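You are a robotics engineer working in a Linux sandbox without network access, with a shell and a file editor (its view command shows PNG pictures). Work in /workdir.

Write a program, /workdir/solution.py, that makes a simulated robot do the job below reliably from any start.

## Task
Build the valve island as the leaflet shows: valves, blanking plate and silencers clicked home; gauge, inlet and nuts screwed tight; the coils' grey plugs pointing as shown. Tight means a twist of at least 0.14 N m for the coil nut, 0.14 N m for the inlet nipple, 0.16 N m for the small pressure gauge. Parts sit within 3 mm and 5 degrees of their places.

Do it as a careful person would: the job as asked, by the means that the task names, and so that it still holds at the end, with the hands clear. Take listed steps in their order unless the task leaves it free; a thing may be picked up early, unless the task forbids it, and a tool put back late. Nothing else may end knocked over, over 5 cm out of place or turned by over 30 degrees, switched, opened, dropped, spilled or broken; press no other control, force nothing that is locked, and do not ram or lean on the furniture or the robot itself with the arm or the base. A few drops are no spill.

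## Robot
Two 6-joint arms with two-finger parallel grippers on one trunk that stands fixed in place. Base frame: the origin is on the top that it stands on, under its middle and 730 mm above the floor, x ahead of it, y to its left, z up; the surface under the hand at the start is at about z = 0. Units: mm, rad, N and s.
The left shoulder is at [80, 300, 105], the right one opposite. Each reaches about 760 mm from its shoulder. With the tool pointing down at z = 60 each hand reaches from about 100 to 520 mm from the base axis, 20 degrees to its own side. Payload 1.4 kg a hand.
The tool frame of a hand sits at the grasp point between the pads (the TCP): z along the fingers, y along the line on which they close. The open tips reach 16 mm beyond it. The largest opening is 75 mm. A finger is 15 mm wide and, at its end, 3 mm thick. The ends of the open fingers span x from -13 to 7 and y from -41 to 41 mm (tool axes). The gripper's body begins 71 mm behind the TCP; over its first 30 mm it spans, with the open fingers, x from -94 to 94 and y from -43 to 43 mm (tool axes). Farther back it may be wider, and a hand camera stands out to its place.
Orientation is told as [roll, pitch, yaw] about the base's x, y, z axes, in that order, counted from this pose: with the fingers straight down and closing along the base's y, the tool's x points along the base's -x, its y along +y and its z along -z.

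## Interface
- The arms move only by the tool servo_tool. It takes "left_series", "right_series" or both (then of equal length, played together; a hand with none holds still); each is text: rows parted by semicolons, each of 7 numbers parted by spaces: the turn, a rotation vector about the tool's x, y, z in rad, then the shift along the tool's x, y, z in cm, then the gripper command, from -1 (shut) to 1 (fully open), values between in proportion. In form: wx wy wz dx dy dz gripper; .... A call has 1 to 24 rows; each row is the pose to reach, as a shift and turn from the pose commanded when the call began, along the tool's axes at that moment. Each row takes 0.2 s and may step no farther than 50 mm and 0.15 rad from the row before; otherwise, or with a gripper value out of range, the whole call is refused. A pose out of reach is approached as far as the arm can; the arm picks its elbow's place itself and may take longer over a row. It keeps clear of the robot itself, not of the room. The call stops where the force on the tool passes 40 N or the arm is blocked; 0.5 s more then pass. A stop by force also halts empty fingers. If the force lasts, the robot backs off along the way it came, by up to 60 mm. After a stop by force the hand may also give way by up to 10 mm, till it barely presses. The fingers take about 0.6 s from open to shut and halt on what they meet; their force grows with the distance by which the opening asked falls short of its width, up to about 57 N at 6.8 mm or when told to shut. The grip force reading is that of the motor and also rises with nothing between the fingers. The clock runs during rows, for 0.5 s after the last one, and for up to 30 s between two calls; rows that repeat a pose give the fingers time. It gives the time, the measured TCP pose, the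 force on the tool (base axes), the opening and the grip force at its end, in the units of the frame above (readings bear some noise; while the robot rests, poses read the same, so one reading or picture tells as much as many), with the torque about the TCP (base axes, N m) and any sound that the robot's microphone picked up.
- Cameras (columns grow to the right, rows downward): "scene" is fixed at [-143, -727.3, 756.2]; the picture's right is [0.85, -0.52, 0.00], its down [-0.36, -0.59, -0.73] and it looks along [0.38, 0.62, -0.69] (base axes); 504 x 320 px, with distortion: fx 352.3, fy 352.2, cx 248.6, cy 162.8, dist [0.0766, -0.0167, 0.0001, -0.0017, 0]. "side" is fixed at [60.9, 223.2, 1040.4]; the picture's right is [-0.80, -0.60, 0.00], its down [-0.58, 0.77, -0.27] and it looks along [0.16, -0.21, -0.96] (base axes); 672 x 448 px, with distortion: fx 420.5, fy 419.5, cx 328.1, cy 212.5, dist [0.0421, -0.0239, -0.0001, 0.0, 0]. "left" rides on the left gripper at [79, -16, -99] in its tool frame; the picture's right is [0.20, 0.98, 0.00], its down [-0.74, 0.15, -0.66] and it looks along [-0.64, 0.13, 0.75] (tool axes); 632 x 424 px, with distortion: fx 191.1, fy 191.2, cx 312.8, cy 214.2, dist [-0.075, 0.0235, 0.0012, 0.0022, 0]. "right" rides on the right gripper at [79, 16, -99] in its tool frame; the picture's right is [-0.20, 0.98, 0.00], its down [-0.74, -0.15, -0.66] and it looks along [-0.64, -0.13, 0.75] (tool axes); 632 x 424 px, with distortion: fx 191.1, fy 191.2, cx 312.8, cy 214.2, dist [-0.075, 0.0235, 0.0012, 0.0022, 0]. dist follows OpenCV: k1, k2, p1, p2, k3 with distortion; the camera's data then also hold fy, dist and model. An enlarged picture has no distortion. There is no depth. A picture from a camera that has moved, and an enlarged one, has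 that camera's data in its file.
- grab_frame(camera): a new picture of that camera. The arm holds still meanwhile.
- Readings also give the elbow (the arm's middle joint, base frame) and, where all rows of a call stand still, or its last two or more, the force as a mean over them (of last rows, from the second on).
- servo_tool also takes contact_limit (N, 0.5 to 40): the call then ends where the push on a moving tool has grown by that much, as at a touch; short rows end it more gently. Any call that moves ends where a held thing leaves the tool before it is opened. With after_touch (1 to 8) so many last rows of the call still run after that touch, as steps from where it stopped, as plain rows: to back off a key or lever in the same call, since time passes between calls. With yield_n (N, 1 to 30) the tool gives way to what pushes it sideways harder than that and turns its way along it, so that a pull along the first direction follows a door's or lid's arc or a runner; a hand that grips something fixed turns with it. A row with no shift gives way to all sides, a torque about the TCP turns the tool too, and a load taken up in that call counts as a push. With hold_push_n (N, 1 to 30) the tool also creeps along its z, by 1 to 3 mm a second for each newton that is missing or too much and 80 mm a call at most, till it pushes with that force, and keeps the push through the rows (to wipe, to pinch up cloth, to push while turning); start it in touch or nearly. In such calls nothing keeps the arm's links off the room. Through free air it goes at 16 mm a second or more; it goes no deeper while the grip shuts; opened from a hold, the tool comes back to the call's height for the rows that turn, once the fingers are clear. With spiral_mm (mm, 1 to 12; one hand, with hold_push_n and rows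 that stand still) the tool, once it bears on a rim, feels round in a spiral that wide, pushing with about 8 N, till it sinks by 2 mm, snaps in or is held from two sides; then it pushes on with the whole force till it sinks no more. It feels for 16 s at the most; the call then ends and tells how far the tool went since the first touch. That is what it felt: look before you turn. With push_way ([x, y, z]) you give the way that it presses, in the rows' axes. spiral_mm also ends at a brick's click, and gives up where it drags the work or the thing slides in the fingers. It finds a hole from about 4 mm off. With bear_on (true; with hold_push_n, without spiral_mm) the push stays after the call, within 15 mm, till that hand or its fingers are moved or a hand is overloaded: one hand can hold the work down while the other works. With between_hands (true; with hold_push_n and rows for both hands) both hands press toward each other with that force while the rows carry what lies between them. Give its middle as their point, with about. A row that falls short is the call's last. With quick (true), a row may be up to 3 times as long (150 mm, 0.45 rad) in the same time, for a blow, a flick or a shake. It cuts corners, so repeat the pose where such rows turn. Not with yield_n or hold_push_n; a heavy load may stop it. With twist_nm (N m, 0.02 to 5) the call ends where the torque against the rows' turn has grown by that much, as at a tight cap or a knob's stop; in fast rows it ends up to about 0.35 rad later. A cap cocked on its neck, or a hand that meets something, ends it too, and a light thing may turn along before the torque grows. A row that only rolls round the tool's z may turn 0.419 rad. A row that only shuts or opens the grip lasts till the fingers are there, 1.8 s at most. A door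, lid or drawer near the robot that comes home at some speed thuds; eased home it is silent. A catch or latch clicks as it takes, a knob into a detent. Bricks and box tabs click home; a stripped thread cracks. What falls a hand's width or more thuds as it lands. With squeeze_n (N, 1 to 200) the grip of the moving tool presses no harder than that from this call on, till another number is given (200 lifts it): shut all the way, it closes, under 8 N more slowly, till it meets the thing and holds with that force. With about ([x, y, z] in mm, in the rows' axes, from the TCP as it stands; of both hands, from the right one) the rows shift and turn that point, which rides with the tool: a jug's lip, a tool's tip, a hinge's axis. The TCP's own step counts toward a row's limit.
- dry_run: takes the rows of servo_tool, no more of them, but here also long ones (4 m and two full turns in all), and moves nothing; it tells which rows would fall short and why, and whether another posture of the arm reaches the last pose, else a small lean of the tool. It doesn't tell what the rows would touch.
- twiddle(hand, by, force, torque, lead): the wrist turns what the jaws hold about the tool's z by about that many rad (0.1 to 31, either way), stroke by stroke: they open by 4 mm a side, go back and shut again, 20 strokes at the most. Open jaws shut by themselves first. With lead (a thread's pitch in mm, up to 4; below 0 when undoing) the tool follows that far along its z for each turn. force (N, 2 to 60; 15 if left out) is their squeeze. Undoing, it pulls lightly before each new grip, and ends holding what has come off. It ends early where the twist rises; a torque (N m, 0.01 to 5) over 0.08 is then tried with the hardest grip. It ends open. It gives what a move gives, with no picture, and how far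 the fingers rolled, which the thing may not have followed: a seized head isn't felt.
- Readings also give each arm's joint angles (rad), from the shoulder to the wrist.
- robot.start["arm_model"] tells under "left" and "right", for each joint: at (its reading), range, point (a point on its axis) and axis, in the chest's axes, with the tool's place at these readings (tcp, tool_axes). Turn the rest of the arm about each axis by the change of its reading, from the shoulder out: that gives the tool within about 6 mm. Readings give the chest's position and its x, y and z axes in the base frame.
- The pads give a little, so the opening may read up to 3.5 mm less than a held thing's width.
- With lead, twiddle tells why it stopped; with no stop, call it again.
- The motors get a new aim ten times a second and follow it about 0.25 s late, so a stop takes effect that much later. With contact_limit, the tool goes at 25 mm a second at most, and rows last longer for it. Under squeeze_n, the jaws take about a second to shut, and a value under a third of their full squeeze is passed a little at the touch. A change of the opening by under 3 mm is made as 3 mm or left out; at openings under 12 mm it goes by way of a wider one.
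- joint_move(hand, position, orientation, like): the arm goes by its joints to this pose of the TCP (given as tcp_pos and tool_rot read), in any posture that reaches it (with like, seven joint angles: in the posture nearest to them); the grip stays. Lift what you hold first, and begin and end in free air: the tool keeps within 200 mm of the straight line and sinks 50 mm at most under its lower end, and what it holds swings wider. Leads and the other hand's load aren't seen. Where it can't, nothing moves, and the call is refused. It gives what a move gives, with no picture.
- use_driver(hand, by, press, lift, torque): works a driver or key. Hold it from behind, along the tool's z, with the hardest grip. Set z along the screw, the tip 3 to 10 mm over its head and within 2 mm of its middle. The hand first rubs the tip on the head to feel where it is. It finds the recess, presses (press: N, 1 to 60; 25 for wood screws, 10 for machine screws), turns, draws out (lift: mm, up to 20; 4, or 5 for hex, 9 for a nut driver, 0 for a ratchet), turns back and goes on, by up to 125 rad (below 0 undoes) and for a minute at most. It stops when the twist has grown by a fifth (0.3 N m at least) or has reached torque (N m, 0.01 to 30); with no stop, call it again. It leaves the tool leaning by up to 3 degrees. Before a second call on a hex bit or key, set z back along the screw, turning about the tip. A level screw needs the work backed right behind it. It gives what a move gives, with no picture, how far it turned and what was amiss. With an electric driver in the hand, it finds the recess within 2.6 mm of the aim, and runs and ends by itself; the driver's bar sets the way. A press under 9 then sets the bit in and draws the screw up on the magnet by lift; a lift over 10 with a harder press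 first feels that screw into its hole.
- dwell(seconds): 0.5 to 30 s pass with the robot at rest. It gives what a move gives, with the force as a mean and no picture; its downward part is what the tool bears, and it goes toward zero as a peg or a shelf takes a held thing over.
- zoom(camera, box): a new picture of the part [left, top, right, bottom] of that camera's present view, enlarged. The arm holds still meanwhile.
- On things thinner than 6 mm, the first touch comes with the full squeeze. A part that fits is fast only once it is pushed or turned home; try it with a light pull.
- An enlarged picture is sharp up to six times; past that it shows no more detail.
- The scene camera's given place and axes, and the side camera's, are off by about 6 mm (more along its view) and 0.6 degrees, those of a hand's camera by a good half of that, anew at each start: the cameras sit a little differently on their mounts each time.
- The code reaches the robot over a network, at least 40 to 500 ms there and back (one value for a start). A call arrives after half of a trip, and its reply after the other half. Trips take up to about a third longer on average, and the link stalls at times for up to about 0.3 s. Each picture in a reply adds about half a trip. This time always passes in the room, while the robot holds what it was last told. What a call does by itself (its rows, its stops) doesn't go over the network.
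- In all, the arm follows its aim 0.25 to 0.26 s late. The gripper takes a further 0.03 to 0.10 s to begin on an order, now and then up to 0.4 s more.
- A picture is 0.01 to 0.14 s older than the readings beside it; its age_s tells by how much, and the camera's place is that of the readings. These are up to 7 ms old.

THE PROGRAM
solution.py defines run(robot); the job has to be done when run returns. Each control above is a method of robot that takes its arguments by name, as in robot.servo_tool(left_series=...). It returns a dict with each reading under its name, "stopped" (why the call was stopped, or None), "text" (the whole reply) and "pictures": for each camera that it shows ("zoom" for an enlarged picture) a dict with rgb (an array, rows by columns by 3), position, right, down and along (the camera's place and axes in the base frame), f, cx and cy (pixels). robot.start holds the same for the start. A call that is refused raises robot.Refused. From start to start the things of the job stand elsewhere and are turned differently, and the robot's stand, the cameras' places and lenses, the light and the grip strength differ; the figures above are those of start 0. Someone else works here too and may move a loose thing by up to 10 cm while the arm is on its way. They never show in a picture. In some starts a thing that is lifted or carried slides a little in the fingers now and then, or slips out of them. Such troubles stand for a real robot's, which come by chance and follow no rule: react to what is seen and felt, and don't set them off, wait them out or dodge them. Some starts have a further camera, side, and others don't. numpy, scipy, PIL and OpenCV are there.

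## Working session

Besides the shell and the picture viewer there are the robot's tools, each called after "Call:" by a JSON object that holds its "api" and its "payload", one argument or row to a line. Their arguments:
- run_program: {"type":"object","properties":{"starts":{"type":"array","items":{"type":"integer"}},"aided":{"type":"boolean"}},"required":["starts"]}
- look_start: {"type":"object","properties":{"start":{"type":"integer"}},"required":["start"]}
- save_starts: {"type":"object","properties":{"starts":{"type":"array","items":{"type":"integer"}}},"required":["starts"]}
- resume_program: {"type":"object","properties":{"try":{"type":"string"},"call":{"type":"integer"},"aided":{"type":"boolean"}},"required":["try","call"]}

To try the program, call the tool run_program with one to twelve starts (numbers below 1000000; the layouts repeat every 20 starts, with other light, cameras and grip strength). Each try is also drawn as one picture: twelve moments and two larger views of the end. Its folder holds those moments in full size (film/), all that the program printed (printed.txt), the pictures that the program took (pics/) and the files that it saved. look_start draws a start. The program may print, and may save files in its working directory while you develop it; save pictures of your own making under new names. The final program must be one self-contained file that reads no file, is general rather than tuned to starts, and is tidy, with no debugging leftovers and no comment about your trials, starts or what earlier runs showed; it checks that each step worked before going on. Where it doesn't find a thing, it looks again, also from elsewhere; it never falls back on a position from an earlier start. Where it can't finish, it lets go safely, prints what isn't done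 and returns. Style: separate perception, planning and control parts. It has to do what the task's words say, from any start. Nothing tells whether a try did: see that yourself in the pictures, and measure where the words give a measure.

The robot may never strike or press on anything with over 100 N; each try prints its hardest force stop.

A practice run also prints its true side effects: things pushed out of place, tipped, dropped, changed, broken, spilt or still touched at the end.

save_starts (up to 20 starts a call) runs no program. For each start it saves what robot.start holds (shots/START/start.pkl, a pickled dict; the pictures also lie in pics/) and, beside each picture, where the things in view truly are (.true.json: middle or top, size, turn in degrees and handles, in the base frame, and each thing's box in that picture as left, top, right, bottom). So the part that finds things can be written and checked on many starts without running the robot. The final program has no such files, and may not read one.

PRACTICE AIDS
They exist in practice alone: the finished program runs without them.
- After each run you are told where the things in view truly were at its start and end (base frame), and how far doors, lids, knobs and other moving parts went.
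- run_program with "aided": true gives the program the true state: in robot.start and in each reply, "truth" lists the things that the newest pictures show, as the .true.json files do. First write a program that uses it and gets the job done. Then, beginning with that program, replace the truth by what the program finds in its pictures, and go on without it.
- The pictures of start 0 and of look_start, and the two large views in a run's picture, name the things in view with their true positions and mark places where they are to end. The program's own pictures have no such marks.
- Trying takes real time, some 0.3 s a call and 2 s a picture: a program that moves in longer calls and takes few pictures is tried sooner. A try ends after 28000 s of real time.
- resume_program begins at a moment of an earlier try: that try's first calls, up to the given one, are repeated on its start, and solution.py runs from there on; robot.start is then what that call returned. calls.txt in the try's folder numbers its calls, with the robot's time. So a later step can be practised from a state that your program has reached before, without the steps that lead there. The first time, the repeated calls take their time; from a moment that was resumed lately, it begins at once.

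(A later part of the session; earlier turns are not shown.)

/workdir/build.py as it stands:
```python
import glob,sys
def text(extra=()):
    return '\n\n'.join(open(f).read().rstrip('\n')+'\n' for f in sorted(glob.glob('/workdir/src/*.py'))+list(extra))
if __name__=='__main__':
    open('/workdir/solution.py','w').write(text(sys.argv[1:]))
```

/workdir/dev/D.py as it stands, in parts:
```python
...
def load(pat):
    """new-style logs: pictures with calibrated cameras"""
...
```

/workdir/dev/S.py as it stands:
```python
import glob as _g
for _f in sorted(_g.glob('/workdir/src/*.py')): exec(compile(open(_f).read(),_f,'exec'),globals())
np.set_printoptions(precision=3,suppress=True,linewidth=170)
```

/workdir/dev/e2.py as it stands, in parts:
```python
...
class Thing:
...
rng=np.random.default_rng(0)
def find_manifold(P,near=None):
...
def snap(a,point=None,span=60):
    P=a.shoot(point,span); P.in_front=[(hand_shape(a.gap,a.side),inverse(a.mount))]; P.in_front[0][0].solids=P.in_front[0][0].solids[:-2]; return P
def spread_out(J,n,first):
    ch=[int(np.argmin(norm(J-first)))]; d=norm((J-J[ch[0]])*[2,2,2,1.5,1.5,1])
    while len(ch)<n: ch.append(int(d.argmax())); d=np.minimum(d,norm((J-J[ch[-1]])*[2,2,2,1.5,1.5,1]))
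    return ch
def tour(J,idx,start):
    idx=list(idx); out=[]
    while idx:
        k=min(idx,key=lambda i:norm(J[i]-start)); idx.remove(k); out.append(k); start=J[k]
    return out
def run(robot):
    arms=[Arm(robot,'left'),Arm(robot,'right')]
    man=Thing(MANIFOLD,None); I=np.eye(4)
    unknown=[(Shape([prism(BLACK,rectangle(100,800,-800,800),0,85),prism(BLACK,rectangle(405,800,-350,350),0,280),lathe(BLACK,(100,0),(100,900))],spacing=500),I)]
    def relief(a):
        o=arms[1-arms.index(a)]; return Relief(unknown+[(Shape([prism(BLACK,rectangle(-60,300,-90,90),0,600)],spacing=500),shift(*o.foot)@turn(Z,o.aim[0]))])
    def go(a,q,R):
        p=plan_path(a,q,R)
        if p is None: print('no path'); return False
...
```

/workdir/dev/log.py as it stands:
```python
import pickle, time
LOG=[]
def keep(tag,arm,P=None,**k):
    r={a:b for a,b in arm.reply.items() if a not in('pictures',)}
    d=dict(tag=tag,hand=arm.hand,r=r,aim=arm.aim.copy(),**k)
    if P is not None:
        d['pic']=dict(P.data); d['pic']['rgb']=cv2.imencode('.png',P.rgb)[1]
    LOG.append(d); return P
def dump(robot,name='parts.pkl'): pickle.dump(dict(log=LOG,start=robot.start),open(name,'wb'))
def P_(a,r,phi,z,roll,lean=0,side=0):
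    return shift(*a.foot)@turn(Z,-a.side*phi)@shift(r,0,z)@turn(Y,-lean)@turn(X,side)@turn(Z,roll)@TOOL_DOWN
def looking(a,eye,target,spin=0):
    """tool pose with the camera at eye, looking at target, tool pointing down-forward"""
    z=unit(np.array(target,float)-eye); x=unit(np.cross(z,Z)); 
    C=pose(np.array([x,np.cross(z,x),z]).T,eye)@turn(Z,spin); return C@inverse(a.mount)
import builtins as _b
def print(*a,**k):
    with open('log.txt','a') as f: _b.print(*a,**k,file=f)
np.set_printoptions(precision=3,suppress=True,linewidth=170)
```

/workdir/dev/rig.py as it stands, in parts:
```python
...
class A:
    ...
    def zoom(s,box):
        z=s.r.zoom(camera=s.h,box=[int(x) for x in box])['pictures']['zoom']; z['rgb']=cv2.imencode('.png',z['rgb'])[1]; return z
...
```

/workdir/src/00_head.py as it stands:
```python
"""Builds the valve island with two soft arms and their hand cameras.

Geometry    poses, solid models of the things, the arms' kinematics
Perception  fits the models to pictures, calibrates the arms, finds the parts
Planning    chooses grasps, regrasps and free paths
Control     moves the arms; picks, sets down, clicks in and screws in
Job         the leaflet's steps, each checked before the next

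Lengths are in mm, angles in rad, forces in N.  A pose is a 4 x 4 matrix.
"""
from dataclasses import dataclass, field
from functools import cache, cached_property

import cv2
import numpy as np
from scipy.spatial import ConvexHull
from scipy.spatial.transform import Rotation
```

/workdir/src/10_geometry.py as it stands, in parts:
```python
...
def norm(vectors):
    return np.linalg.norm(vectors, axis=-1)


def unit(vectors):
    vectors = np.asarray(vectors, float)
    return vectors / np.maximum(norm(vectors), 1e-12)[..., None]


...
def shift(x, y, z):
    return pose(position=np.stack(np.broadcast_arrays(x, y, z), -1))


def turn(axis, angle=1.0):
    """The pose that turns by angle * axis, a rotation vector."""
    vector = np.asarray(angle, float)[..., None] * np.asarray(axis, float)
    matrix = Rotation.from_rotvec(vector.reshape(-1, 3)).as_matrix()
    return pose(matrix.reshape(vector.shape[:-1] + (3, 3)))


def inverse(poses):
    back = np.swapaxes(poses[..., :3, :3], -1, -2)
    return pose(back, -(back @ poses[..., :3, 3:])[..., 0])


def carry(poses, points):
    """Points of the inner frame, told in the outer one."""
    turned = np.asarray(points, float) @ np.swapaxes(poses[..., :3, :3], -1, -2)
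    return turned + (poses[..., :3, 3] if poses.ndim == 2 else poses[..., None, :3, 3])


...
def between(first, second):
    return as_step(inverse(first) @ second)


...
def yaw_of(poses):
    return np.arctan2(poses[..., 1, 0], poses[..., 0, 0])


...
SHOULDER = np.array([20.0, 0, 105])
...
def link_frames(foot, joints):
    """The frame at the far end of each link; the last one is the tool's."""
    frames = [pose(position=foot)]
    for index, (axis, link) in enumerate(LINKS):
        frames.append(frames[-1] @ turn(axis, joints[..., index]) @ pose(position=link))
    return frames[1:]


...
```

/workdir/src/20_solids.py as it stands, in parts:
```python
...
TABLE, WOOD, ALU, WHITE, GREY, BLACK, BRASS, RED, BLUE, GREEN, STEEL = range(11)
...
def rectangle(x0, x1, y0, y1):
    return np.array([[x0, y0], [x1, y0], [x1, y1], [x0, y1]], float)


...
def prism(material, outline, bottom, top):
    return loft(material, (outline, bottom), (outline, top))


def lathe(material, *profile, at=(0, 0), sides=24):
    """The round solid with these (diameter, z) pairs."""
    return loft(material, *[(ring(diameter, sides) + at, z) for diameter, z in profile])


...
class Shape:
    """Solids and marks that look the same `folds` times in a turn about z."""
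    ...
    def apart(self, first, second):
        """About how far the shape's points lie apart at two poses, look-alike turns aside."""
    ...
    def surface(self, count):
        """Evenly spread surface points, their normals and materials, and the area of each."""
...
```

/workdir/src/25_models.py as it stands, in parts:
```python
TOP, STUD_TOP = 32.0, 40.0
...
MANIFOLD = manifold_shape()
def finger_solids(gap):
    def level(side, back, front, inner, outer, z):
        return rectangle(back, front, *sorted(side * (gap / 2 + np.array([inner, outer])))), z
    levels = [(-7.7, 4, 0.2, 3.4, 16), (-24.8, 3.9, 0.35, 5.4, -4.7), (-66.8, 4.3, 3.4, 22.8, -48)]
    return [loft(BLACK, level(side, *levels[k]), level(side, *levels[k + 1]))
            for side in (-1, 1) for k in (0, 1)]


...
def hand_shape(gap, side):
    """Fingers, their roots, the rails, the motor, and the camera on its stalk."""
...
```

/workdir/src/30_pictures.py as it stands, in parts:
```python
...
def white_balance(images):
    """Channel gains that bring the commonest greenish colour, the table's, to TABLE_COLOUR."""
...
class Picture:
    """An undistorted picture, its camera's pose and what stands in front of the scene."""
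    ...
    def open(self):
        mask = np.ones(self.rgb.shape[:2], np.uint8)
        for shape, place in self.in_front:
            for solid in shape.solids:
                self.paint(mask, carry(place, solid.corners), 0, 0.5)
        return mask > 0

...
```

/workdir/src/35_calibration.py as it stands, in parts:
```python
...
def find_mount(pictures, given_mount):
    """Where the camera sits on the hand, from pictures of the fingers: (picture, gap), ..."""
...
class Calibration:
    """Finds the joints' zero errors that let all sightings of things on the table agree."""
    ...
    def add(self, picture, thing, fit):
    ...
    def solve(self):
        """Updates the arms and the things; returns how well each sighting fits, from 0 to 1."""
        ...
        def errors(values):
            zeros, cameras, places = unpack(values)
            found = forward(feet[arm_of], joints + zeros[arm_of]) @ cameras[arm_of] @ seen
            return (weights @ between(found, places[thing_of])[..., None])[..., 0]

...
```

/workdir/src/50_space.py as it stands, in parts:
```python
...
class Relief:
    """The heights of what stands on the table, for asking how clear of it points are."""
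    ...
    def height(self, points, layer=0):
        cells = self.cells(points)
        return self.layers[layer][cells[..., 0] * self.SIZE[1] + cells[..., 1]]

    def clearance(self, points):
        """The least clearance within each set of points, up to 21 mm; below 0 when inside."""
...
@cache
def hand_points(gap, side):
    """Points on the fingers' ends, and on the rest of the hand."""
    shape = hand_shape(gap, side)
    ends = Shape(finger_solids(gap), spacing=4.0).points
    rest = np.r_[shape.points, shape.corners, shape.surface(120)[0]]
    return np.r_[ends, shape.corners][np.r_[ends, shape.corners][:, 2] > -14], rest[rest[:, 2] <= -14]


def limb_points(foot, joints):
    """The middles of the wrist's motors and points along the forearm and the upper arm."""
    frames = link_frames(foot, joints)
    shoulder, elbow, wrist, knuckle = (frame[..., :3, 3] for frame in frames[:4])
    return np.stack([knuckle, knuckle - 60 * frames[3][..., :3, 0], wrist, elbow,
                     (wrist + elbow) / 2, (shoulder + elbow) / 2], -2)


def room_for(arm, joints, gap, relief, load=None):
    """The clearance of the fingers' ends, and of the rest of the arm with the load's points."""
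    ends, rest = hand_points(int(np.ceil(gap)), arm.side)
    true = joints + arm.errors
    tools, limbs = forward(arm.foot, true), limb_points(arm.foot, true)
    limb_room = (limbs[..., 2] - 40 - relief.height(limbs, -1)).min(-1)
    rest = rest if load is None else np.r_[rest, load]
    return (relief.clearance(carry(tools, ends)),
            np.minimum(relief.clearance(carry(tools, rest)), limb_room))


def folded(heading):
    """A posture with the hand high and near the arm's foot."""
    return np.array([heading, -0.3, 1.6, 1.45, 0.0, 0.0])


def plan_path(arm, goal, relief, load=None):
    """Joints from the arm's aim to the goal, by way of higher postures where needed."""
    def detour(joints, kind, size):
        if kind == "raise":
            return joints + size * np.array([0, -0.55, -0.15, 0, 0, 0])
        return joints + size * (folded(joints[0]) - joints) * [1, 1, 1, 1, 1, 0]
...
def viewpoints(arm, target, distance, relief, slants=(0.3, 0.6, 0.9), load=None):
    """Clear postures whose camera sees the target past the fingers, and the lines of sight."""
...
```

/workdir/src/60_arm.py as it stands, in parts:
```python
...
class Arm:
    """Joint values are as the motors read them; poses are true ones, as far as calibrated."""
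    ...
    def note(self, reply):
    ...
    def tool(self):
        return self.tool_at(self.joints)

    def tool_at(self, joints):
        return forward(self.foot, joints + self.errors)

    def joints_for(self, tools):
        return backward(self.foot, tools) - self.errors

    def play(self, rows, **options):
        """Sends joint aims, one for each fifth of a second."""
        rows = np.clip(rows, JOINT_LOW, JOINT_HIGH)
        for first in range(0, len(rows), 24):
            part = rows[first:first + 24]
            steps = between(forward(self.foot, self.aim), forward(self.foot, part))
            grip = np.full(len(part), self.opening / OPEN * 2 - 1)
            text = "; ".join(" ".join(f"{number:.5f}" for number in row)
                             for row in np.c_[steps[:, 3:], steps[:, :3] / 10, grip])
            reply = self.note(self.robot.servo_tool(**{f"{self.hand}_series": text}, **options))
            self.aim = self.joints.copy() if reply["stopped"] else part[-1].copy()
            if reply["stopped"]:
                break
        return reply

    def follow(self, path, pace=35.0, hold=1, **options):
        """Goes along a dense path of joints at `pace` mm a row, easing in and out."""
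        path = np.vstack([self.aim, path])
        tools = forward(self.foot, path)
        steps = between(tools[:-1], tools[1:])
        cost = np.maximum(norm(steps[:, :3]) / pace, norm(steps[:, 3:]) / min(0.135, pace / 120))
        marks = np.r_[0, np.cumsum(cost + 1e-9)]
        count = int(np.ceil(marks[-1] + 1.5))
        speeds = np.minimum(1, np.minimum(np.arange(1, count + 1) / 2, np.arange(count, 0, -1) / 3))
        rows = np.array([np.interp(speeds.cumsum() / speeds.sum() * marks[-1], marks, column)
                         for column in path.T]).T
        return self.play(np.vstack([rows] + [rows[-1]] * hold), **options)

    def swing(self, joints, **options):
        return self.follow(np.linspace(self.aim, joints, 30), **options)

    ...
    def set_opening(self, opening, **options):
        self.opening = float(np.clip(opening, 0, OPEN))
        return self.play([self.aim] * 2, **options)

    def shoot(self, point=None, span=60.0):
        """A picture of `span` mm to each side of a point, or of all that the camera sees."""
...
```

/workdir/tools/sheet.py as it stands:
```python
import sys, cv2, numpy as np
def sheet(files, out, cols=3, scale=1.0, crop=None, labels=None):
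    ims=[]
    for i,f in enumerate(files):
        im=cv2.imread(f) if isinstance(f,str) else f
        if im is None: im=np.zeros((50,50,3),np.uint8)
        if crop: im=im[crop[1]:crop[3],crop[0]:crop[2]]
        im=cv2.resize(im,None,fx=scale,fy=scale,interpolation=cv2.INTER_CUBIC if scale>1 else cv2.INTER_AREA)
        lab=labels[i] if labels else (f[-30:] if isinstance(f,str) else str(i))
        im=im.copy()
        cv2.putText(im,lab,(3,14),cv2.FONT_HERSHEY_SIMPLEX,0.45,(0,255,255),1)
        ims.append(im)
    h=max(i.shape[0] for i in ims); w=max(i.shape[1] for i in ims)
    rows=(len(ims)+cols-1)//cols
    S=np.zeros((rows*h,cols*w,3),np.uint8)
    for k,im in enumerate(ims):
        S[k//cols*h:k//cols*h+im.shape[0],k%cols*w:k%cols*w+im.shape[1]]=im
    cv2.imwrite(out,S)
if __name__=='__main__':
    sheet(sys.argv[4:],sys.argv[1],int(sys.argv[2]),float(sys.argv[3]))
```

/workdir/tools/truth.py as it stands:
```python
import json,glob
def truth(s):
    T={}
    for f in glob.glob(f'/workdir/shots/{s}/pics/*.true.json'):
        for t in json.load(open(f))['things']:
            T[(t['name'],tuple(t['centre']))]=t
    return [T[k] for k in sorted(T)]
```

```bash
cd /workdir
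python - <<'E'
s=open('src/50_space.py').read()
old=s[s.index('@cache\ndef hand_points'):s.index('def folded')]
new='''@cache
def hand_points(gap, side):
    """Points on the fingers' ends, on the rest of the hand, and the hand's corners."""
    shape = hand_shape(gap, side)
    ends = np.r_[Shape(finger_solids(gap), spacing=4.0).points, shape.corners]
    rest = np.r_[shape.points, shape.corners, shape.surface(120)[0]]
    return ends[ends[:, 2] > -14], rest[rest[:, 2] <= -14], shape.corners


def distance_to_rod(points, start, end):
    span, points = (end - start)[..., None, :], points - start[..., None, :]
    share = ((points * span).sum(-1) / (span * span).sum(-1)).clip(0, 1)
    return norm(points - share[..., None] * span).min(-1)


def limbs_clear(arm, joints, gap, relief):
    """Whether the limbs keep off the room, and the hand off its own arm."""
    frames = link_frames(arm.foot, joints)
    shoulder, elbow, wrist, knuckle = (frame[..., :3, 3] for frame in frames[:4])
    limbs = np.stack([knuckle, knuckle - 60 * frames[3][..., :3, 0], wrist, elbow,
                      (wrist + elbow) / 2, (shoulder + elbow) / 2], -2)
    hand = carry(frames[-1], hand_points(int(np.ceil(gap)), arm.side)[2])
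    return (((limbs[..., 2] - relief.height(limbs, -1)).min(-1) > 50)
            & (distance_to_rod(hand, shoulder, elbow) > 60)
            & (distance_to_rod(hand, arm.foot, arm.foot + SHOULDER * Z) > 80))


def room_for(arm, joints, gap, relief, load=None):
    """The clearance of the fingers' ends, and of the rest of the hand with the load's points."""
    ends, rest, _ = hand_points(int(np.ceil(gap)), arm.side)
    tools = arm.tool_at(joints)
    rest = relief.clearance(carry(tools, rest if load is None else np.r_[rest, load]))
    return (relief.clearance(carry(tools, ends)),
            np.where(limbs_clear(arm, joints, gap, relief), rest, np.minimum(rest, -10)))


'''
open('src/50_space.py','w').write(s.replace(old,new))
s=open('src/60_arm.py').read()
old=s[s.index('            self.aim = self.joints.copy() if'):s.index('    def follow')]
new='''            if "out of reach" in reply["text"]:
                reply["stopped"] = "out of reach"
            if reply["stopped"]:
                self.take_up()
                break
            self.aim = part[-1].copy()
        return reply

    def take_up(self):
        """Makes the pose that the arm has reached its aim."""
        reply = self.reply
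        self.aim = self.joints.copy()
        with suppress(self.robot.Refused):
            self.note(self.robot.joint_move(
                hand=self.hand, position=list(reply[f"{self.hand}_tcp_pos"]),
                orientation=list(reply[f"{self.hand}_tool_rot"])))

'''
open('src/60_arm.py','w').write(s.replace(old,new))
s=open('src/00_head.py').read()
open('src/00_head.py','w').write(s.replace('from dataclasses','from contextlib import suppress\nfrom dataclasses'))
s=open('dev/e2.py').read()
head=s[:s.index('def run(robot)')]
open('dev/e4.py','w').write(head+'''
import os,sys
sys.path.insert(0,'/workdir/tools')
from truth import truth
def run(robot):
    TR=truth(int(os.getcwd().split('start')[-1])%20)
    b=[t for t in TR if 'board' in t['name']][0]; yc=b['centre'][1]-310*np.sign(b['centre'][1])
    arms=[Arm(robot,'left'),Arm(robot,'right')]
    man=Thing(MANIFOLD,None); I=np.eye(4)
    unknown=[(Shape([prism(BLACK,rectangle(100,800,-800,800),0,80),prism(BLACK,rectangle(b['centre'][0]+140,800,yc-220,yc+220),0,280),lathe(BLACK,(100,0),(100,900)),
       prism(BLACK,rectangle(-200,800,yc+605,900),0,900),prism(BLACK,rectangle(-200,800,-900,yc-600),0,900),prism(BLACK,rectangle(640,900,-900,900),0,900)],spacing=500),I)]
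    def relief(a):
        o=arms[1-arms.index(a)]; return Relief(unknown+[(Shape([prism(BLACK,rectangle(-60,300,-90,90),0,600)],spacing=500),shift(*o.foot)@turn(Z,o.aim[0]))])
    def go(a,q,R):
        p=plan_path(a,q,R)
        if p is None: print('no path'); return False
        r=a.follow(p,hold=2)
        if r['stopped'] or 'leant' in r['text']: print('STOP',a.hand,a.joints,r['text'][-250:])
        return True
    def wide(a):
        d=robot.zoom(camera=a.hand,box=[66,0,566,332])['pictures']['zoom']; P=Picture(d,a.tool@a.mount,a.gains); P.data=d; keep('wide',a,P)
    park=lambda a: folded(a.side*.2)
    try:
        for a in arms: a.swing(park(a),hold=2)
        pics={}
        for a in arms:
            a.swing(folded(-a.side*.2),hold=2); fp=[]
            for g in(20,75):
                a.set_opening(g); fp.insert(0,(keep('fingers',a,a.shoot(carry(a.tool,[0,0,-8]),42)),a.gap))
            a.mount=find_mount(fp,a.given_mount); print(a.hand,'mount',between(inverse(a.given_mount),inverse(a.mount)).round(3))
            a.swing(a.joints_for(P_(a,215,.95,200,0)),hold=2); pics[a]=keep('over',a,snap(a))
            a.swing(a.joints_for(P_(a,250,.7,230,0,.35)),hold=2); wide(a)
            a.swing(a.joints_for(P_(a,230,0,230,0,.2)),hold=2); wide(a)
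            a.swing(park(a))
            a.gains=pics[a].gains=white_balance([a.lens['rgb'],pics[a].rgb,fp[0][0].rgb])
        cal=Calibration(arms)
        fits={a:find_manifold(pics[a]) for a in arms}; print([round(f.share,2) for f in fits.values()],[f.place[:3,3].round() for f in fits.values()])
        man.place=max(fits.values(),key=lambda f:f.share).place
        for a in arms:
            if fits[a].share>.65 and MANIFOLD.apart(fits[a].place,man.place)<90: cal.add(pics[a],man,fits[a])
        cal.solve()
        for a in arms:
            R=relief(a); J=[];TG=[]
            for x in(-60,60):
              for d in(200,270):
                tg=carry(man.place,[x,0,TOP]); j,s=viewpoints(a,tg,d,R,(.2,.5,.8)); J+=list(j); TG+=[tg]*len(j)
            J=np.array(J); print(len(J))
            for k in tour(J,spread_out(J,9,a.aim),a.aim):
                if not go(a,J[k],R): continue
                P=keep('cal',a,snap(a,TG[k],90)); f=find_manifold(P,man.place); d=between(man.place,f.place)
                if f.share>.6: cal.add(P,man,f); tr=cal.solve()
                print('  %.2f'%f.share,d[:3].round(1),d[3:].round(3),round(tr[-1],2))
            go(a,park(a),R)
        print(tr.round(2)); print('RES',[a.errors.round(3) for a in arms],man.place[:3,3],np.degrees(yaw_of(man.place)),[(t['centre'],t['yaw']) for t in TR if 'manif' in t['name']])
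        LOG.append(dict(tag='result',errors=[a.errors for a in arms],mounts=[a.mount for a in arms],fmounts=cal.mounts,man=man.place))
        for a in arms:
            R=relief(a); J=[];TG=[]
            for x in(b['centre'][0]-85,b['centre'][0]+95):
              for y in(100,240,380,500):
                tg=np.array([x,yc+a.side*y,10.]); j,s=viewpoints(a,tg,270,R,(.25,.5,.75))
                if not len(j): print('no view',tg); continue
                bb=(len(J)*1.1)%np.pi; u=np.array([np.cos(bb),np.sin(bb),0])
                for sg in(1,-1):
                    k=np.argmin(norm(s-unit(Z+.55*sg*u))+.05*np.abs(j[:,5])); J.append(j[k]); TG.append((tg,125,'survey'))
            for t in TR:
                if 'board' in t['name'] or 'manif' in t['name'] or (t['centre'][1]-yc)*a.side<0: continue
                tg=np.array(t['centre']); j,s=viewpoints(a,tg,200,R,(.3,.6,.85))
                if not len(j): print('no view',tg); continue
                k=rng.integers(len(j)); k2=np.argmax(norm(s-s[k]))
                for i in(k,k2): J.append(j[i]); TG.append((tg,42,t['name']))
            J=np.array(J)
            for k in tour(J,range(len(J)),a.aim):
                if go(a,J[k],R): keep(TG[k][2],a,snap(a,*TG[k][:2]),target=TG[k][0])
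            go(a,park(a),R)
    finally: dump(robot)
''')
E
python build.py dev/log.py dev/e4.py
```

```text
(no output)
```

Call:
{"api": "run_program", "payload": {
  "starts": [20,21,22,23,24,25,26,27]
}}

```text
start 20: the program ran to its end; ended at 295 s after 183 calls; force stops 0; side effects: none; picture: runs/013_start20/film.png
truly, at the start (base frame, mm): valve manifold middle [238.0, -82.0, 20.0], turned -2.0 degrees; solenoid coil middle [421.0, 224.0, 23.0], turned -171.0 degrees; solenoid coil middle [364.0, 167.0, 23.0], turned 113.0 degrees; solenoid coil middle [463.0, 109.0, 17.0], turned -57.0 degrees; blue valve middle [285.0, 160.0, 22.0], turned -107.0 degrees; coil nut middle [292.0, -348.0, 15.0], turned 32.0 degrees; red valve middle [228.0, 312.0, 22.0], turned 82.0 degrees; coil nut middle [229.0, -306.0, 15.0], turned 176.0 degrees; green valve middle [270.0, 215.0, 43.0], turned -90.0 degrees; coil nut middle [337.0, -353.0, 15.0], turned 33.0 degrees; blanking plate middle [271.0, -516.0, 17.0], turned -153.0 degrees; silencer middle [395.0, -470.0, 17.0], turned 155.0 degrees; silencer middle [303.0, -441.0, 17.0], turned 134.0 degrees; inlet nipple middle [411.0, -292.0, 12.0], turned 42.0 degrees; small pressure gauge middle [430.0, -415.0, 27.0], turned 97.0 degrees; valve board middle [315.0, 215.0, 10.0], turned -90.0 degrees
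truly, at the end (base frame, mm): valve manifold middle [238.0, -82.0, 20.0], turned -2.0 degrees; solenoid coil middle [421.0, 224.0, 23.0], turned -171.0 degrees; solenoid coil middle [364.0, 167.0, 23.0], turned 113.0 degrees; solenoid coil middle [463.0, 109.0, 17.0], turned -57.0 degrees; blue valve middle [285.0, 160.0, 22.0], turned -107.0 degrees; coil nut middle [292.0, -348.0, 15.0], turned 32.0 degrees; red valve middle [228.0, 312.0, 22.0], turned 82.0 degrees; coil nut middle [229.0, -306.0, 15.0], turned 176.0 degrees; green valve middle [270.0, 215.0, 43.0], turned -90.0 degrees; coil nut middle [337.0, -353.0, 15.0], turned 33.0 degrees; blanking plate middle [271.0, -516.0, 17.0], turned -153.0 degrees; silencer middle [395.0, -470.0, 17.0], turned 155.0 degrees; silencer middle [303.0, -441.0, 17.0], turned 134.0 degrees; inlet nipple middle [411.0, -292.0, 12.0], turned 42.0 degrees; small pressure gauge middle [430.0, -415.0, 27.0], turned 97.0 degrees; black plug middle [206.0, 379.0, 7.0], turned 90.0 degrees

start 21: the program ran to its end; ended at 268 s after 183 calls; force stops 0; side effects: none; picture: runs/013_start21/film.png
truly, at the start (base frame, mm): valve manifold middle [344.0, -73.0, 20.0], turned 175.0 degrees; solenoid coil middle [397.0, 311.0, 23.0], turned -124.0 degrees; solenoid coil middle [441.0, 134.0, 23.0], turned 107.0 degrees; solenoid coil middle [503.0, 363.0, 12.0], turned 4.0 degrees; blue valve middle [343.0, 119.0, 22.0], turned -113.0 degrees; coil nut middle [292.0, -363.0, 15.0], turned 150.0 degrees; red valve middle [256.0, 329.0, 22.0], turned -177.0 degrees; coil nut middle [248.0, -387.0, 15.0], turned -170.0 degrees; green valve middle [320.0, 215.0, 43.0], turned -90.0 degrees; coil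 nut middle [492.0, -461.0, 15.0], turned -103.0 degrees; blanking plate middle [388.0, -282.0, 17.0], turned 42.0 degrees; silencer middle [455.0, -437.0, 17.0], turned -121.0 degrees; silencer middle [480.0, -299.0, 17.0], turned -85.0 degrees; inlet nipple middle [408.0, -520.0, 19.0], turned -150.0 degrees; small pressure gauge middle [478.0, -383.0, 27.0], turned 43.0 degrees; valve board middle [365.0, 215.0, 10.0], turned -90.0 degrees
truly, at the end (base frame, mm): valve manifold middle [344.0, -73.0, 20.0], turned 175.0 degrees; solenoid coil middle [397.0, 311.0, 23.0], turned -124.0 degrees; solenoid coil middle [441.0, 134.0, 23.0], turned 107.0 degrees; solenoid coil middle [503.0, 363.0, 12.0], turned 4.0 degrees; blue valve middle [343.0, 119.0, 22.0], turned -113.0 degrees; coil nut middle [292.0, -363.0, 15.0], turned 150.0 degrees; red valve middle [256.0, 329.0, 22.0], turned -177.0 degrees; coil nut middle [248.0, -387.0, 15.0], turned -170.0 degrees; green valve middle [320.0, 215.0, 43.0], turned -90.0 degrees; coil nut middle [492.0, -461.0, 15.0], turned -103.0 degrees; blanking plate middle [388.0, -282.0, 17.0], turned 42.0 degrees; silencer middle [455.0, -437.0, 17.0], turned -121.0 degrees; silencer middle [480.0, -299.0, 17.0], turned -85.0 degrees; inlet nipple middle [408.0, -520.0, 19.0], turned -150.0 degrees; small pressure gauge middle [478.0, -383.0, 27.0], turned 43.0 degrees; black plug middle [256.0, 379.0, 7.0], turned 90.0 degrees

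start 22: the program ran to its end; ended at 296 s after 191 calls; force stops 0; side effects: none; picture: runs/013_start22/film.png
truly, at the start (base frame, mm): valve manifold middle [242.0, -84.0, 20.0], turned -13.0 degrees; solenoid coil middle [355.0, 152.0, 23.0], turned 124.0 degrees; solenoid coil middle [418.0, 183.0, 23.0], turned -7.0 degrees; solenoid coil middle [453.0, 286.0, 23.0], turned -77.0 degrees; blue valve middle [276.0, 187.0, 43.0], turned -93.0 degrees; coil nut middle [261.0, -279.0, 15.0], turned -179.0 degrees; red valve middle [202.0, 362.0, 22.0], turned 108.0 degrees; coil nut middle [237.0, -242.0, 15.0], turned 162.0 degrees; green valve middle [298.0, 250.0, 22.0], turned -11.0 degrees; coil nut middle [318.0, -306.0, 15.0], turned 37.0 degrees; blanking plate middle [249.0, -471.0, 17.0], turned 85.0 degrees; silencer middle [400.0, -384.0, 17.0], turned -90.0 degrees; silencer middle [341.0, -411.0, 17.0], turned -115.0 degrees; inlet nipple middle [381.0, -476.0, 19.0], turned -155.0 degrees; small pressure gauge middle [317.0, -353.0, 27.0], turned 88.0 degrees; valve board middle [325.0, 254.0, 10.0], turned -93.0 degrees
truly, at the end (base frame, mm): valve manifold middle [242.0, -84.0, 20.0], turned -13.0 degrees; solenoid coil middle [355.0, 152.0, 23.0], turned 124.0 degrees; solenoid coil middle [418.0, 183.0, 23.0], turned -7.0 degrees; solenoid coil middle [453.0, 286.0, 23.0], turned -77.0 degrees; blue valve middle [276.0, 187.0, 43.0], turned -93.0 degrees; coil nut middle [261.0, -279.0, 15.0], turned -179.0 degrees; red valve middle [202.0, 362.0, 22.0], turned 108.0 degrees; coil nut middle [237.0, -242.0, 15.0], turned 162.0 degrees; green valve middle [298.0, 250.0, 22.0], turned -11.0 degrees;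 coil nut middle [318.0, -306.0, 15.0], turned 37.0 degrees; blanking plate middle [249.0, -471.0, 17.0], turned 85.0 degrees; silencer middle [400.0, -384.0, 17.0], turned -90.0 degrees; silencer middle [341.0, -411.0, 17.0], turned -115.0 degrees; inlet nipple middle [381.0, -476.0, 19.0], turned -155.0 degrees; small pressure gauge middle [317.0, -353.0, 27.0], turned 88.0 degrees; fittings board middle [316.0, -351.0, 13.0], turned -93.0 degrees

start 23: the program ran to its end; ended at 369 s after 190 calls; force stops 0; side effects: none; picture: runs/013_start23/film.png
truly, at the start (base frame, mm): valve manifold middle [311.0, -5.0, 20.0], turned -102.0 degrees; solenoid coil middle [491.0, 401.0, 23.0], turned -43.0 degrees; solenoid coil middle [423.0, 392.0, 23.0], turned -49.0 degrees; solenoid coil middle [361.0, 437.0, 23.0], turned -118.0 degrees; blue valve middle [326.0, 199.0, 22.0], turned -97.0 degrees; coil nut middle [344.0, -224.0, 15.0], turned -78.0 degrees; red valve middle [281.0, 389.0, 22.0], turned -117.0 degrees; coil nut middle [288.0, -248.0, 15.0], turned 123.0 degrees; green valve middle [318.0, 260.0, 22.0], turned 112.0 degrees; coil nut middle [376.0, -410.0, 15.0], turned -75.0 degrees; blanking plate middle [365.0, -315.0, 17.0], turned 63.0 degrees; silencer middle [451.0, -237.0, 17.0], turned 80.0 degrees; silencer middle [390.0, -216.0, 17.0], turned 89.0 degrees; inlet nipple middle [466.0, -285.0, 19.0], turned 127.0 degrees; small pressure gauge middle [467.0, -390.0, 27.0], turned -11.0 degrees; valve board middle [365.0, 315.0, 10.0], turned -89.0 degrees
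truly, at the end (base frame, mm): valve manifold middle [311.0, -5.0, 20.0], turned -102.0 degrees; solenoid coil middle [491.0, 401.0, 23.0], turned -43.0 degrees; solenoid coil middle [423.0, 392.0, 23.0], turned -49.0 degrees; solenoid coil middle [361.0, 437.0, 23.0], turned -118.0 degrees; blue valve middle [326.0, 199.0, 22.0], turned -97.0 degrees; coil nut middle [344.0, -224.0, 15.0], turned -78.0 degrees; red valve middle [281.0, 389.0, 22.0], turned -117.0 degrees; coil nut middle [288.0, -248.0, 15.0], turned 123.0 degrees; green valve middle [318.0, 260.0, 22.0], turned 112.0 degrees; coil nut middle [376.0, -410.0, 15.0], turned -75.0 degrees; blanking plate middle [365.0, -315.0, 17.0], turned 63.0 degrees; silencer middle [451.0, -237.0, 17.0], turned 80.0 degrees; silencer middle [390.0, -216.0, 17.0], turned 89.0 degrees; inlet nipple middle [466.0, -285.0, 19.0], turned 127.0 degrees; small pressure gauge middle [467.0, -390.0, 27.0], turned -11.0 degrees; valve board middle [365.0, 315.0, 10.0], turned -89.0 degrees

start 24: the program ran to its end; ended at 293 s after 170 calls; force stops 0; side effects: none; picture: runs/013_start24/film.png
truly, at the start (base frame, mm): valve manifold middle [261.0, 55.0, 20.0], turned 152.0 degrees; solenoid coil middle [287.0, 433.0, 23.0], turned 14.0 degrees; solenoid coil middle [391.0, 376.0, 23.0], turned 80.0 degrees; solenoid coil middle [387.0, 269.0, 23.0], turned 37.0 degrees; blue valve middle [220.0, 245.0, 43.0], turned -90.0 degrees; coil nut middle [189.0, -173.0, 11.0], turned 18.0 degrees; red valve middle [173.0, 410.0, 22.0], turned 139.0 degrees; coil nut middle [239.0, -240.0, 15.0], turned -15.0 degrees; green valve middle [220.0, 315.0, 43.0], turned -90.0 degrees; coil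 nut middle [256.0, -199.0, 15.0], turned -37.0 degrees; blanking plate middle [201.0, -406.0, 17.0], turned -4.0 degrees; silencer middle [296.0, -382.0, 17.0], turned -175.0 degrees; silencer middle [279.0, -334.0, 17.0], turned 152.0 degrees; inlet nipple middle [410.0, -368.0, 12.0], turned 141.0 degrees; small pressure gauge middle [285.0, -438.0, 18.0], turned 166.0 degrees; fittings board middle [265.0, -305.0, 13.0], turned -90.0 degrees
truly, at the end (base frame, mm): valve manifold middle [261.0, 55.0, 20.0], turned 152.0 degrees; solenoid coil middle [287.0, 433.0, 23.0], turned 14.0 degrees; solenoid coil middle [391.0, 376.0, 23.0], turned 80.0 degrees; solenoid coil middle [387.0, 269.0, 23.0], turned 37.0 degrees; blue valve middle [220.0, 245.0, 43.0], turned -90.0 degrees; coil nut middle [189.0, -173.0, 11.0], turned 18.0 degrees; red valve middle [173.0, 410.0, 22.0], turned 139.0 degrees; coil nut middle [239.0, -240.0, 15.0], turned -15.0 degrees; coil nut middle [256.0, -199.0, 15.0], turned -37.0 degrees; blanking plate middle [201.0, -406.0, 17.0], turned -4.0 degrees; silencer middle [296.0, -382.0, 17.0], turned -175.0 degrees; silencer middle [279.0, -334.0, 17.0], turned 152.0 degrees; inlet nipple middle [410.0, -368.0, 12.0], turned 141.0 degrees; small pressure gauge middle [285.0, -438.0, 18.0], turned 166.0 degrees; valve board middle [265.0, 315.0, 10.0], turned -90.0 degrees; fittings board middle [265.0, -305.0, 13.0], turned -90.0 degrees

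start 25: the program ran to its end; ended at 325 s after 183 calls; force stops 0; side effects: none; picture: runs/013_start25/film.png
truly, at the start (base frame, mm): valve manifold middle [246.0, -3.0, 20.0], turned -141.0 degrees; solenoid coil middle [392.0, 214.0, 23.0], turned 46.0 degrees; solenoid coil middle [378.0, 303.0, 23.0], turned 131.0 degrees; solenoid coil middle [310.0, 270.0, 23.0], turned -89.0 degrees; blue valve middle [242.0, 218.0, 22.0], turned -79.0 degrees; coil nut middle [232.0, -222.0, 15.0], turned -90.0 degrees; red valve middle [206.0, 392.0, 22.0], turned -173.0 degrees; coil nut middle [161.0, -210.0, 15.0], turned -18.0 degrees; green valve middle [234.0, 304.0, 43.0], turned -88.0 degrees; coil nut middle [215.0, -366.0, 15.0], turned -99.0 degrees; blanking plate middle [229.0, -439.0, 15.0], turned 24.0 degrees; silencer middle [369.0, -349.0, 17.0], turned -135.0 degrees; silencer middle [388.0, -390.0, 17.0], turned -1.0 degrees; inlet nipple middle [427.0, -238.0, 10.0], turned -151.0 degrees; small pressure gauge middle [314.0, -122.0, 18.0], turned -112.0 degrees; valve board middle [279.0, 305.0, 10.0], turned -88.0 degrees
truly, at the end (base frame, mm): valve manifold middle [246.0, -3.0, 20.0], turned -141.0 degrees; solenoid coil middle [392.0, 214.0, 23.0], turned 46.0 degrees; solenoid coil middle [378.0, 303.0, 23.0], turned 131.0 degrees; solenoid coil middle [310.0, 270.0, 23.0], turned -89.0 degrees; blue valve middle [242.0, 218.0, 22.0], turned -79.0 degrees; coil nut middle [232.0, -222.0, 15.0], turned -90.0 degrees; red valve middle [206.0, 392.0, 22.0], turned -173.0 degrees; coil nut middle [161.0, -210.0, 15.0], turned -18.0 degrees; green valve middle [234.0, 304.0, 43.0], turned -88.0 degrees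; coil nut middle [215.0, -366.0, 15.0], turned -99.0 degrees; blanking plate middle [229.0, -439.0, 15.0], turned 24.0 degrees; silencer middle [369.0, -349.0, 17.0], turned -135.0 degrees; silencer middle [388.0, -390.0, 17.0], turned -1.0 degrees; inlet nipple middle [427.0, -238.0, 10.0], turned -151.0 degrees; small pressure gauge middle [314.0, -122.0, 18.0], turned -112.0 degrees; fittings board middle [265.0, -305.0, 13.0], turned -90.0 degrees

start 26: the program ran to its end; ended at 318 s after 175 calls; force stops 0; side effects: none; picture: runs/013_start26/film.png
truly, at the start (base frame, mm): valve manifold middle [259.0, -1.0, 20.0], turned -170.0 degrees; solenoid coil middle [321.0, 268.0, 23.0], turned -71.0 degrees; solenoid coil middle [341.0, 172.0, 23.0], turned -128.0 degrees; solenoid coil middle [434.0, 161.0, 23.0], turned 84.0 degrees; blue valve middle [270.0, 195.0, 43.0], turned -90.0 degrees; coil nut middle [206.0, -308.0, 15.0], turned 112.0 degrees; red valve middle [277.0, 388.0, 22.0], turned 90.0 degrees; green valve middle [235.0, 261.0, 22.0], turned 109.0 degrees; coil nut middle [279.0, -480.0, 15.0], turned -116.0 degrees; blanking plate middle [331.0, -234.0, 13.0], turned -98.0 degrees; silencer middle [315.0, -352.0, 17.0], turned 64.0 degrees; silencer middle [443.0, -358.0, 8.0], turned -18.0 degrees; inlet nipple middle [425.0, -276.0, 19.0], turned 65.0 degrees; small pressure gauge middle [292.0, -414.0, 27.0], turned 53.0 degrees; valve board middle [315.0, 265.0, 10.0], turned -90.0 degrees; fittings board middle [292.0, -378.0, 13.0], turned -91.0 degrees
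truly, at the end (base frame, mm): valve manifold middle [259.0, -1.0, 20.0], turned -170.0 degrees; solenoid coil middle [321.0, 268.0, 23.0], turned -71.0 degrees; solenoid coil middle [341.0, 172.0, 23.0], turned -128.0 degrees; solenoid coil middle [434.0, 161.0, 23.0], turned 84.0 degrees; blue valve middle [270.0, 195.0, 43.0], turned -90.0 degrees; coil nut middle [206.0, -308.0, 15.0], turned 112.0 degrees; red valve middle [277.0, 388.0, 22.0], turned 90.0 degrees; coil nut middle [247.0, -207.0, 6.0], turned -162.0 degrees; green valve middle [235.0, 261.0, 22.0], turned 109.0 degrees; coil nut middle [279.0, -480.0, 15.0], turned -116.0 degrees; blanking plate middle [331.0, -234.0, 13.0], turned -98.0 degrees; silencer middle [315.0, -352.0, 17.0], turned 64.0 degrees; silencer middle [443.0, -358.0, 8.0], turned -18.0 degrees; inlet nipple middle [425.0, -276.0, 19.0], turned 65.0 degrees; small pressure gauge middle [292.0, -414.0, 27.0], turned 53.0 degrees; fittings board middle [292.0, -378.0, 13.0], turned -91.0 degrees

start 27: the program ran to its end; ended at 281 s after 181 calls; force stops 0; side effects: none; picture: runs/013_start27/film.png
truly, at the start (base frame, mm): valve manifold middle [284.0, 45.0, 20.0], turned -13.0 degrees; solenoid coil middle [438.0, 242.0, 23.0], turned -5.0 degrees; solenoid coil middle [369.0, 482.0, 16.0], turned 76.0 degrees; solenoid coil middle [513.0, 221.0, 12.0], turned -96.0 degrees; blue valve middle [320.0, 245.0, 43.0], turned -90.0 degrees; coil nut middle [310.0, -189.0, 15.0], turned 83.0 degrees; red valve middle [260.0, 438.0, 22.0], turned 116.0 degrees; coil nut middle [310.0, -152.0, 6.0], turned 71.0 degrees; green valve middle [320.0, 315.0, 43.0], turned -90.0 degrees; coil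 nut middle [339.0, -320.0, 15.0], turned -94.0 degrees; blanking plate middle [331.0, -451.0, 13.0], turned -95.0 degrees; silencer middle [490.0, -306.0, 17.0], turned 177.0 degrees; silencer middle [377.0, -319.0, 17.0], turned 5.0 degrees; inlet nipple middle [386.0, -380.0, 19.0], turned 151.0 degrees; small pressure gauge middle [504.0, -425.0, 18.0], turned 41.0 degrees; fittings board middle [365.0, -305.0, 13.0], turned -90.0 degrees
truly, at the end (base frame, mm): valve manifold middle [284.0, 45.0, 20.0], turned -13.0 degrees; solenoid coil middle [438.0, 242.0, 23.0], turned -5.0 degrees; solenoid coil middle [369.0, 482.0, 16.0], turned 76.0 degrees; solenoid coil middle [513.0, 221.0, 12.0], turned -96.0 degrees; blue valve middle [320.0, 245.0, 43.0], turned -90.0 degrees; coil nut middle [310.0, -189.0, 15.0], turned 83.0 degrees; red valve middle [260.0, 438.0, 22.0], turned 116.0 degrees; coil nut middle [310.0, -152.0, 6.0], turned 71.0 degrees; green valve middle [320.0, 315.0, 43.0], turned -90.0 degrees; coil nut middle [339.0, -320.0, 15.0], turned -94.0 degrees; blanking plate middle [331.0, -451.0, 13.0], turned -95.0 degrees; silencer middle [490.0, -306.0, 17.0], turned 177.0 degrees; silencer middle [377.0, -319.0, 17.0], turned 5.0 degrees; inlet nipple middle [386.0, -380.0, 19.0], turned 151.0 degrees; small pressure gauge middle [504.0, -425.0, 18.0], turned 41.0 degrees; fittings board middle [365.0, -305.0, 13.0], turned -90.0 degrees
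```

```bash
cd /workdir; grep -h -E "RES|STOP|no " runs/013*/log.txt | cut -c1-260 | sed 's/array//g'; du -sh runs/013_start20; df -h . | tail -1
```

```text
RES [([ 0.022, -0.002,  0.013,  0.005, -0.029,  0.001]), ([ 0.02 ,  0.   , -0.007, -0.05 , -0.017,  0.025])] [247.089 -74.543   0.   ] -0.17607131758896885 [([238.0, -82.0, 20.0], -2.0)]
no view [463. 109.  17.]
no view [ 411. -292.   12.]
no path
RES [([-0.034,  0.009, -0.006, -0.022, -0.036,  0.005]), ([-0.028,  0.003,  0.005,  0.041,  0.009,  0.015])] [342.083 -80.96    0.   ] 173.63328323629457 [([344.0, -73.0, 20.0], 175.0)]
no view [ 480. -299.   17.]
RES [([ 0.039,  0.006,  0.012,  0.029, -0.028,  0.011]), ([ 0.023, -0.002, -0.001, -0.061, -0.042, -0.031])] [251.098 -74.878   0.   ] -10.732420310702649 [([242.0, -84.0, 20.0], -13.0)]
RES [([ 0.052,  0.008, -0.002,  0.052,  0.001, -0.014]), ([ 0.028,  0.007, -0.017, -0.048, -0.016,  0.01 ])] [316.331   5.072   0.   ] -99.50563737560601 [([311.0, -5.0, 20.0], -102.0)]
RES [([ 0.045, -0.002,  0.01 ,  0.032,  0.015, -0.02 ]), ([ 0.014, -0.005,  0.007, -0.033, -0.011, -0.003])] [263.516  58.979   0.   ] 154.0288410429031 [([261.0, 55.0, 20.0], 152.0)]
no view [180. 245.  10.]
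no view [ 180. -235.   10.]
no view [ 180. -375.   10.]
no view [ 189. -173.   11.]
no view [ 410. -368.   12.]
no path
RES [([-0.033,  0.003, -0.002, -0.015, -0.048,  0.038]), ([-0.019,  0.014,  0.   ,  0.036,  0.   , -0.048])] [244.135  -5.      0.   ] -141.75696128171438 [([246.0, -3.0, 20.0], -141.0)]
no view [392. 214.  23.]
no view [ 427. -238.   10.]
no path
RES [([ 0.038,  0.01 ,  0.008,  0.046,  0.023, -0.021]), ([ 0.033, -0.002,  0.005, -0.025,  0.039, -0.031])] [258.357   0.733   0.   ] -168.16791662470462 [([259.0, -1.0, 20.0], -170.0)]
no view [434. 161.  23.]
no view [ 247. -207.    6.]
no view [ 425. -276.   19.]
no view [ 443. -358.    8.]
no path
RES [([-0.024,  0.006, -0.022, -0.059,  0.019,  0.036]), ([-0.031,  0.011, -0.002,  0.011,  0.027, -0.012])] [296.039  36.594   0.   ] -15.032575944586206 [([284.0, 45.0, 20.0], -13.0)]
no view [513. 221.  12.]
no view [ 310. -152.    6.]
64M	runs/013_start20
/dev/vda        252G  2.8G   79G   4% /
```

```bash
cd /workdir; cat > /tmp/v.py <<'E'
import sys; sys.path.insert(0,'dev')
from D import *
L=load('runs/013_start2[0-7]/parts.pkl')
keys=sys.argv[1].split(','); n=int(sys.argv[2]); ims=[];lab=[]
rng=np.random.default_rng(int(sys.argv[3]))
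for k in keys:
    S=[l for l in L if k in l['tag']]
    for i in rng.permutation(len(S))[:n]:
        l=S[i]; ims.append(np.ascontiguousarray((255*(l['P'].rgb[20:-20,125:-125,::-1]/255)**.75).astype(np.uint8))); lab.append(f"{l['s']} {k} {i}")
sheet(ims,'/tmp/a.png',5,.75,labels=lab)
E
python /tmp/v.py 'valve,solenoid' 10 0
```

```text
(no output)
```

View /tmp/a.png

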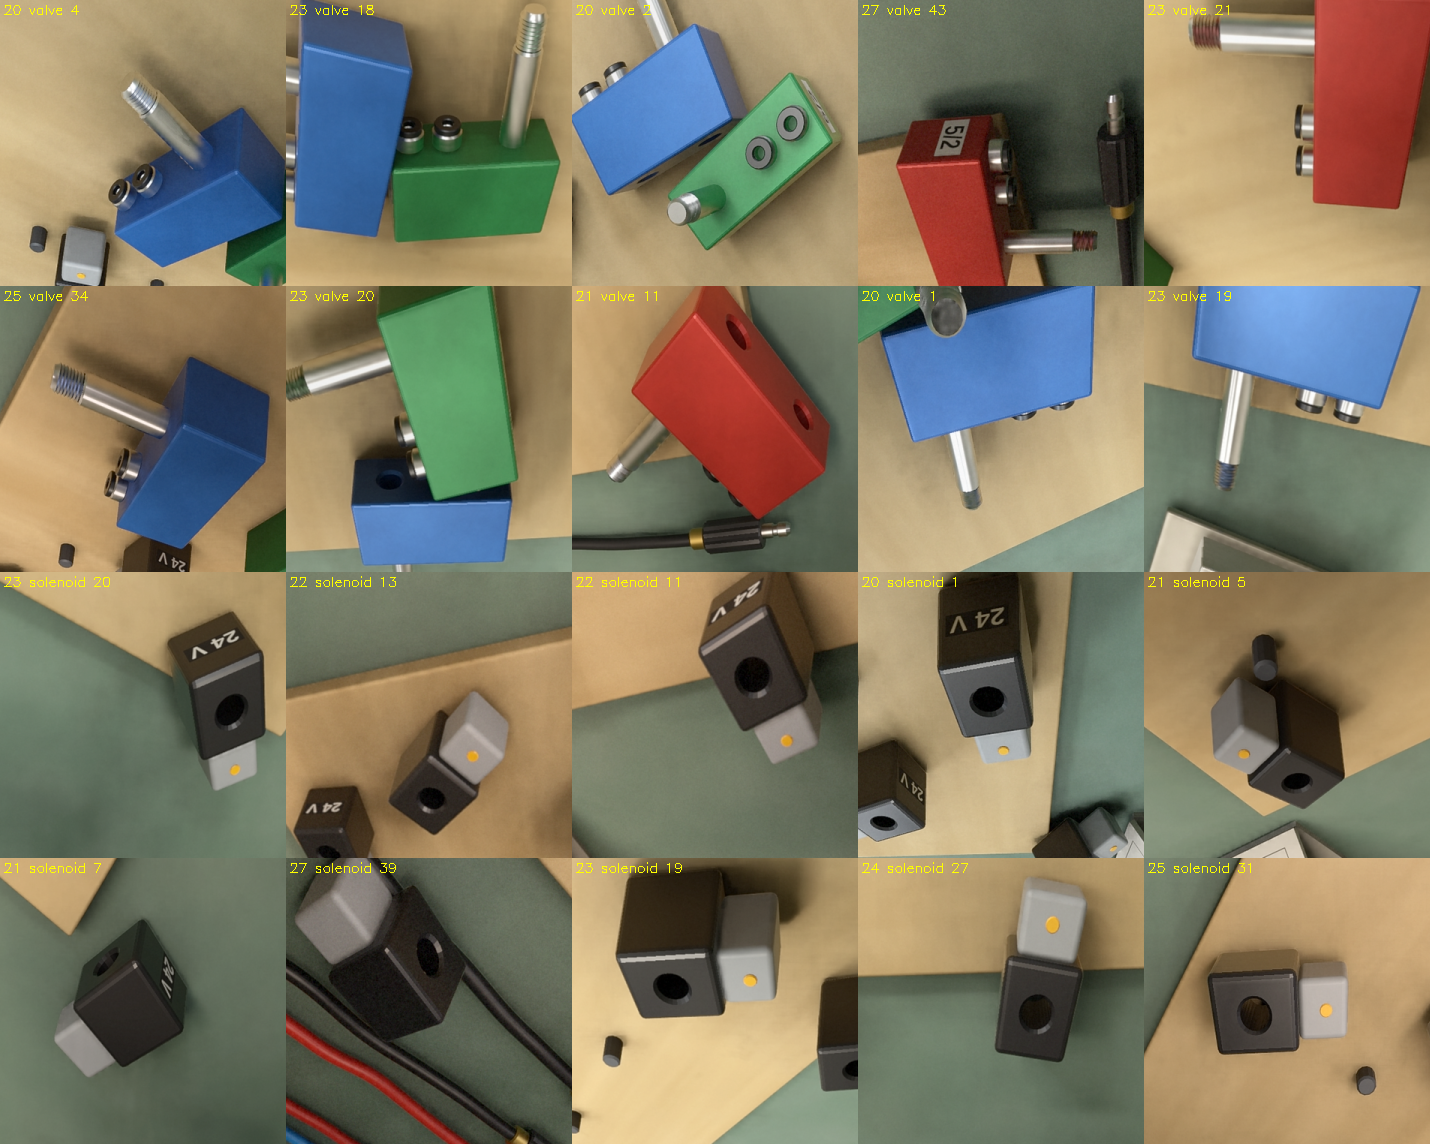

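```bash
cd /workdir; sed -i 's/20:-20,125:-125/50:-50,155:-155/; s/,5,.75,/,6,.72,/' /tmp/v.py; python /tmp/v.py 'gauge,nipple,silencer,nut,plate' 6 1
```

```text
(no output)
```

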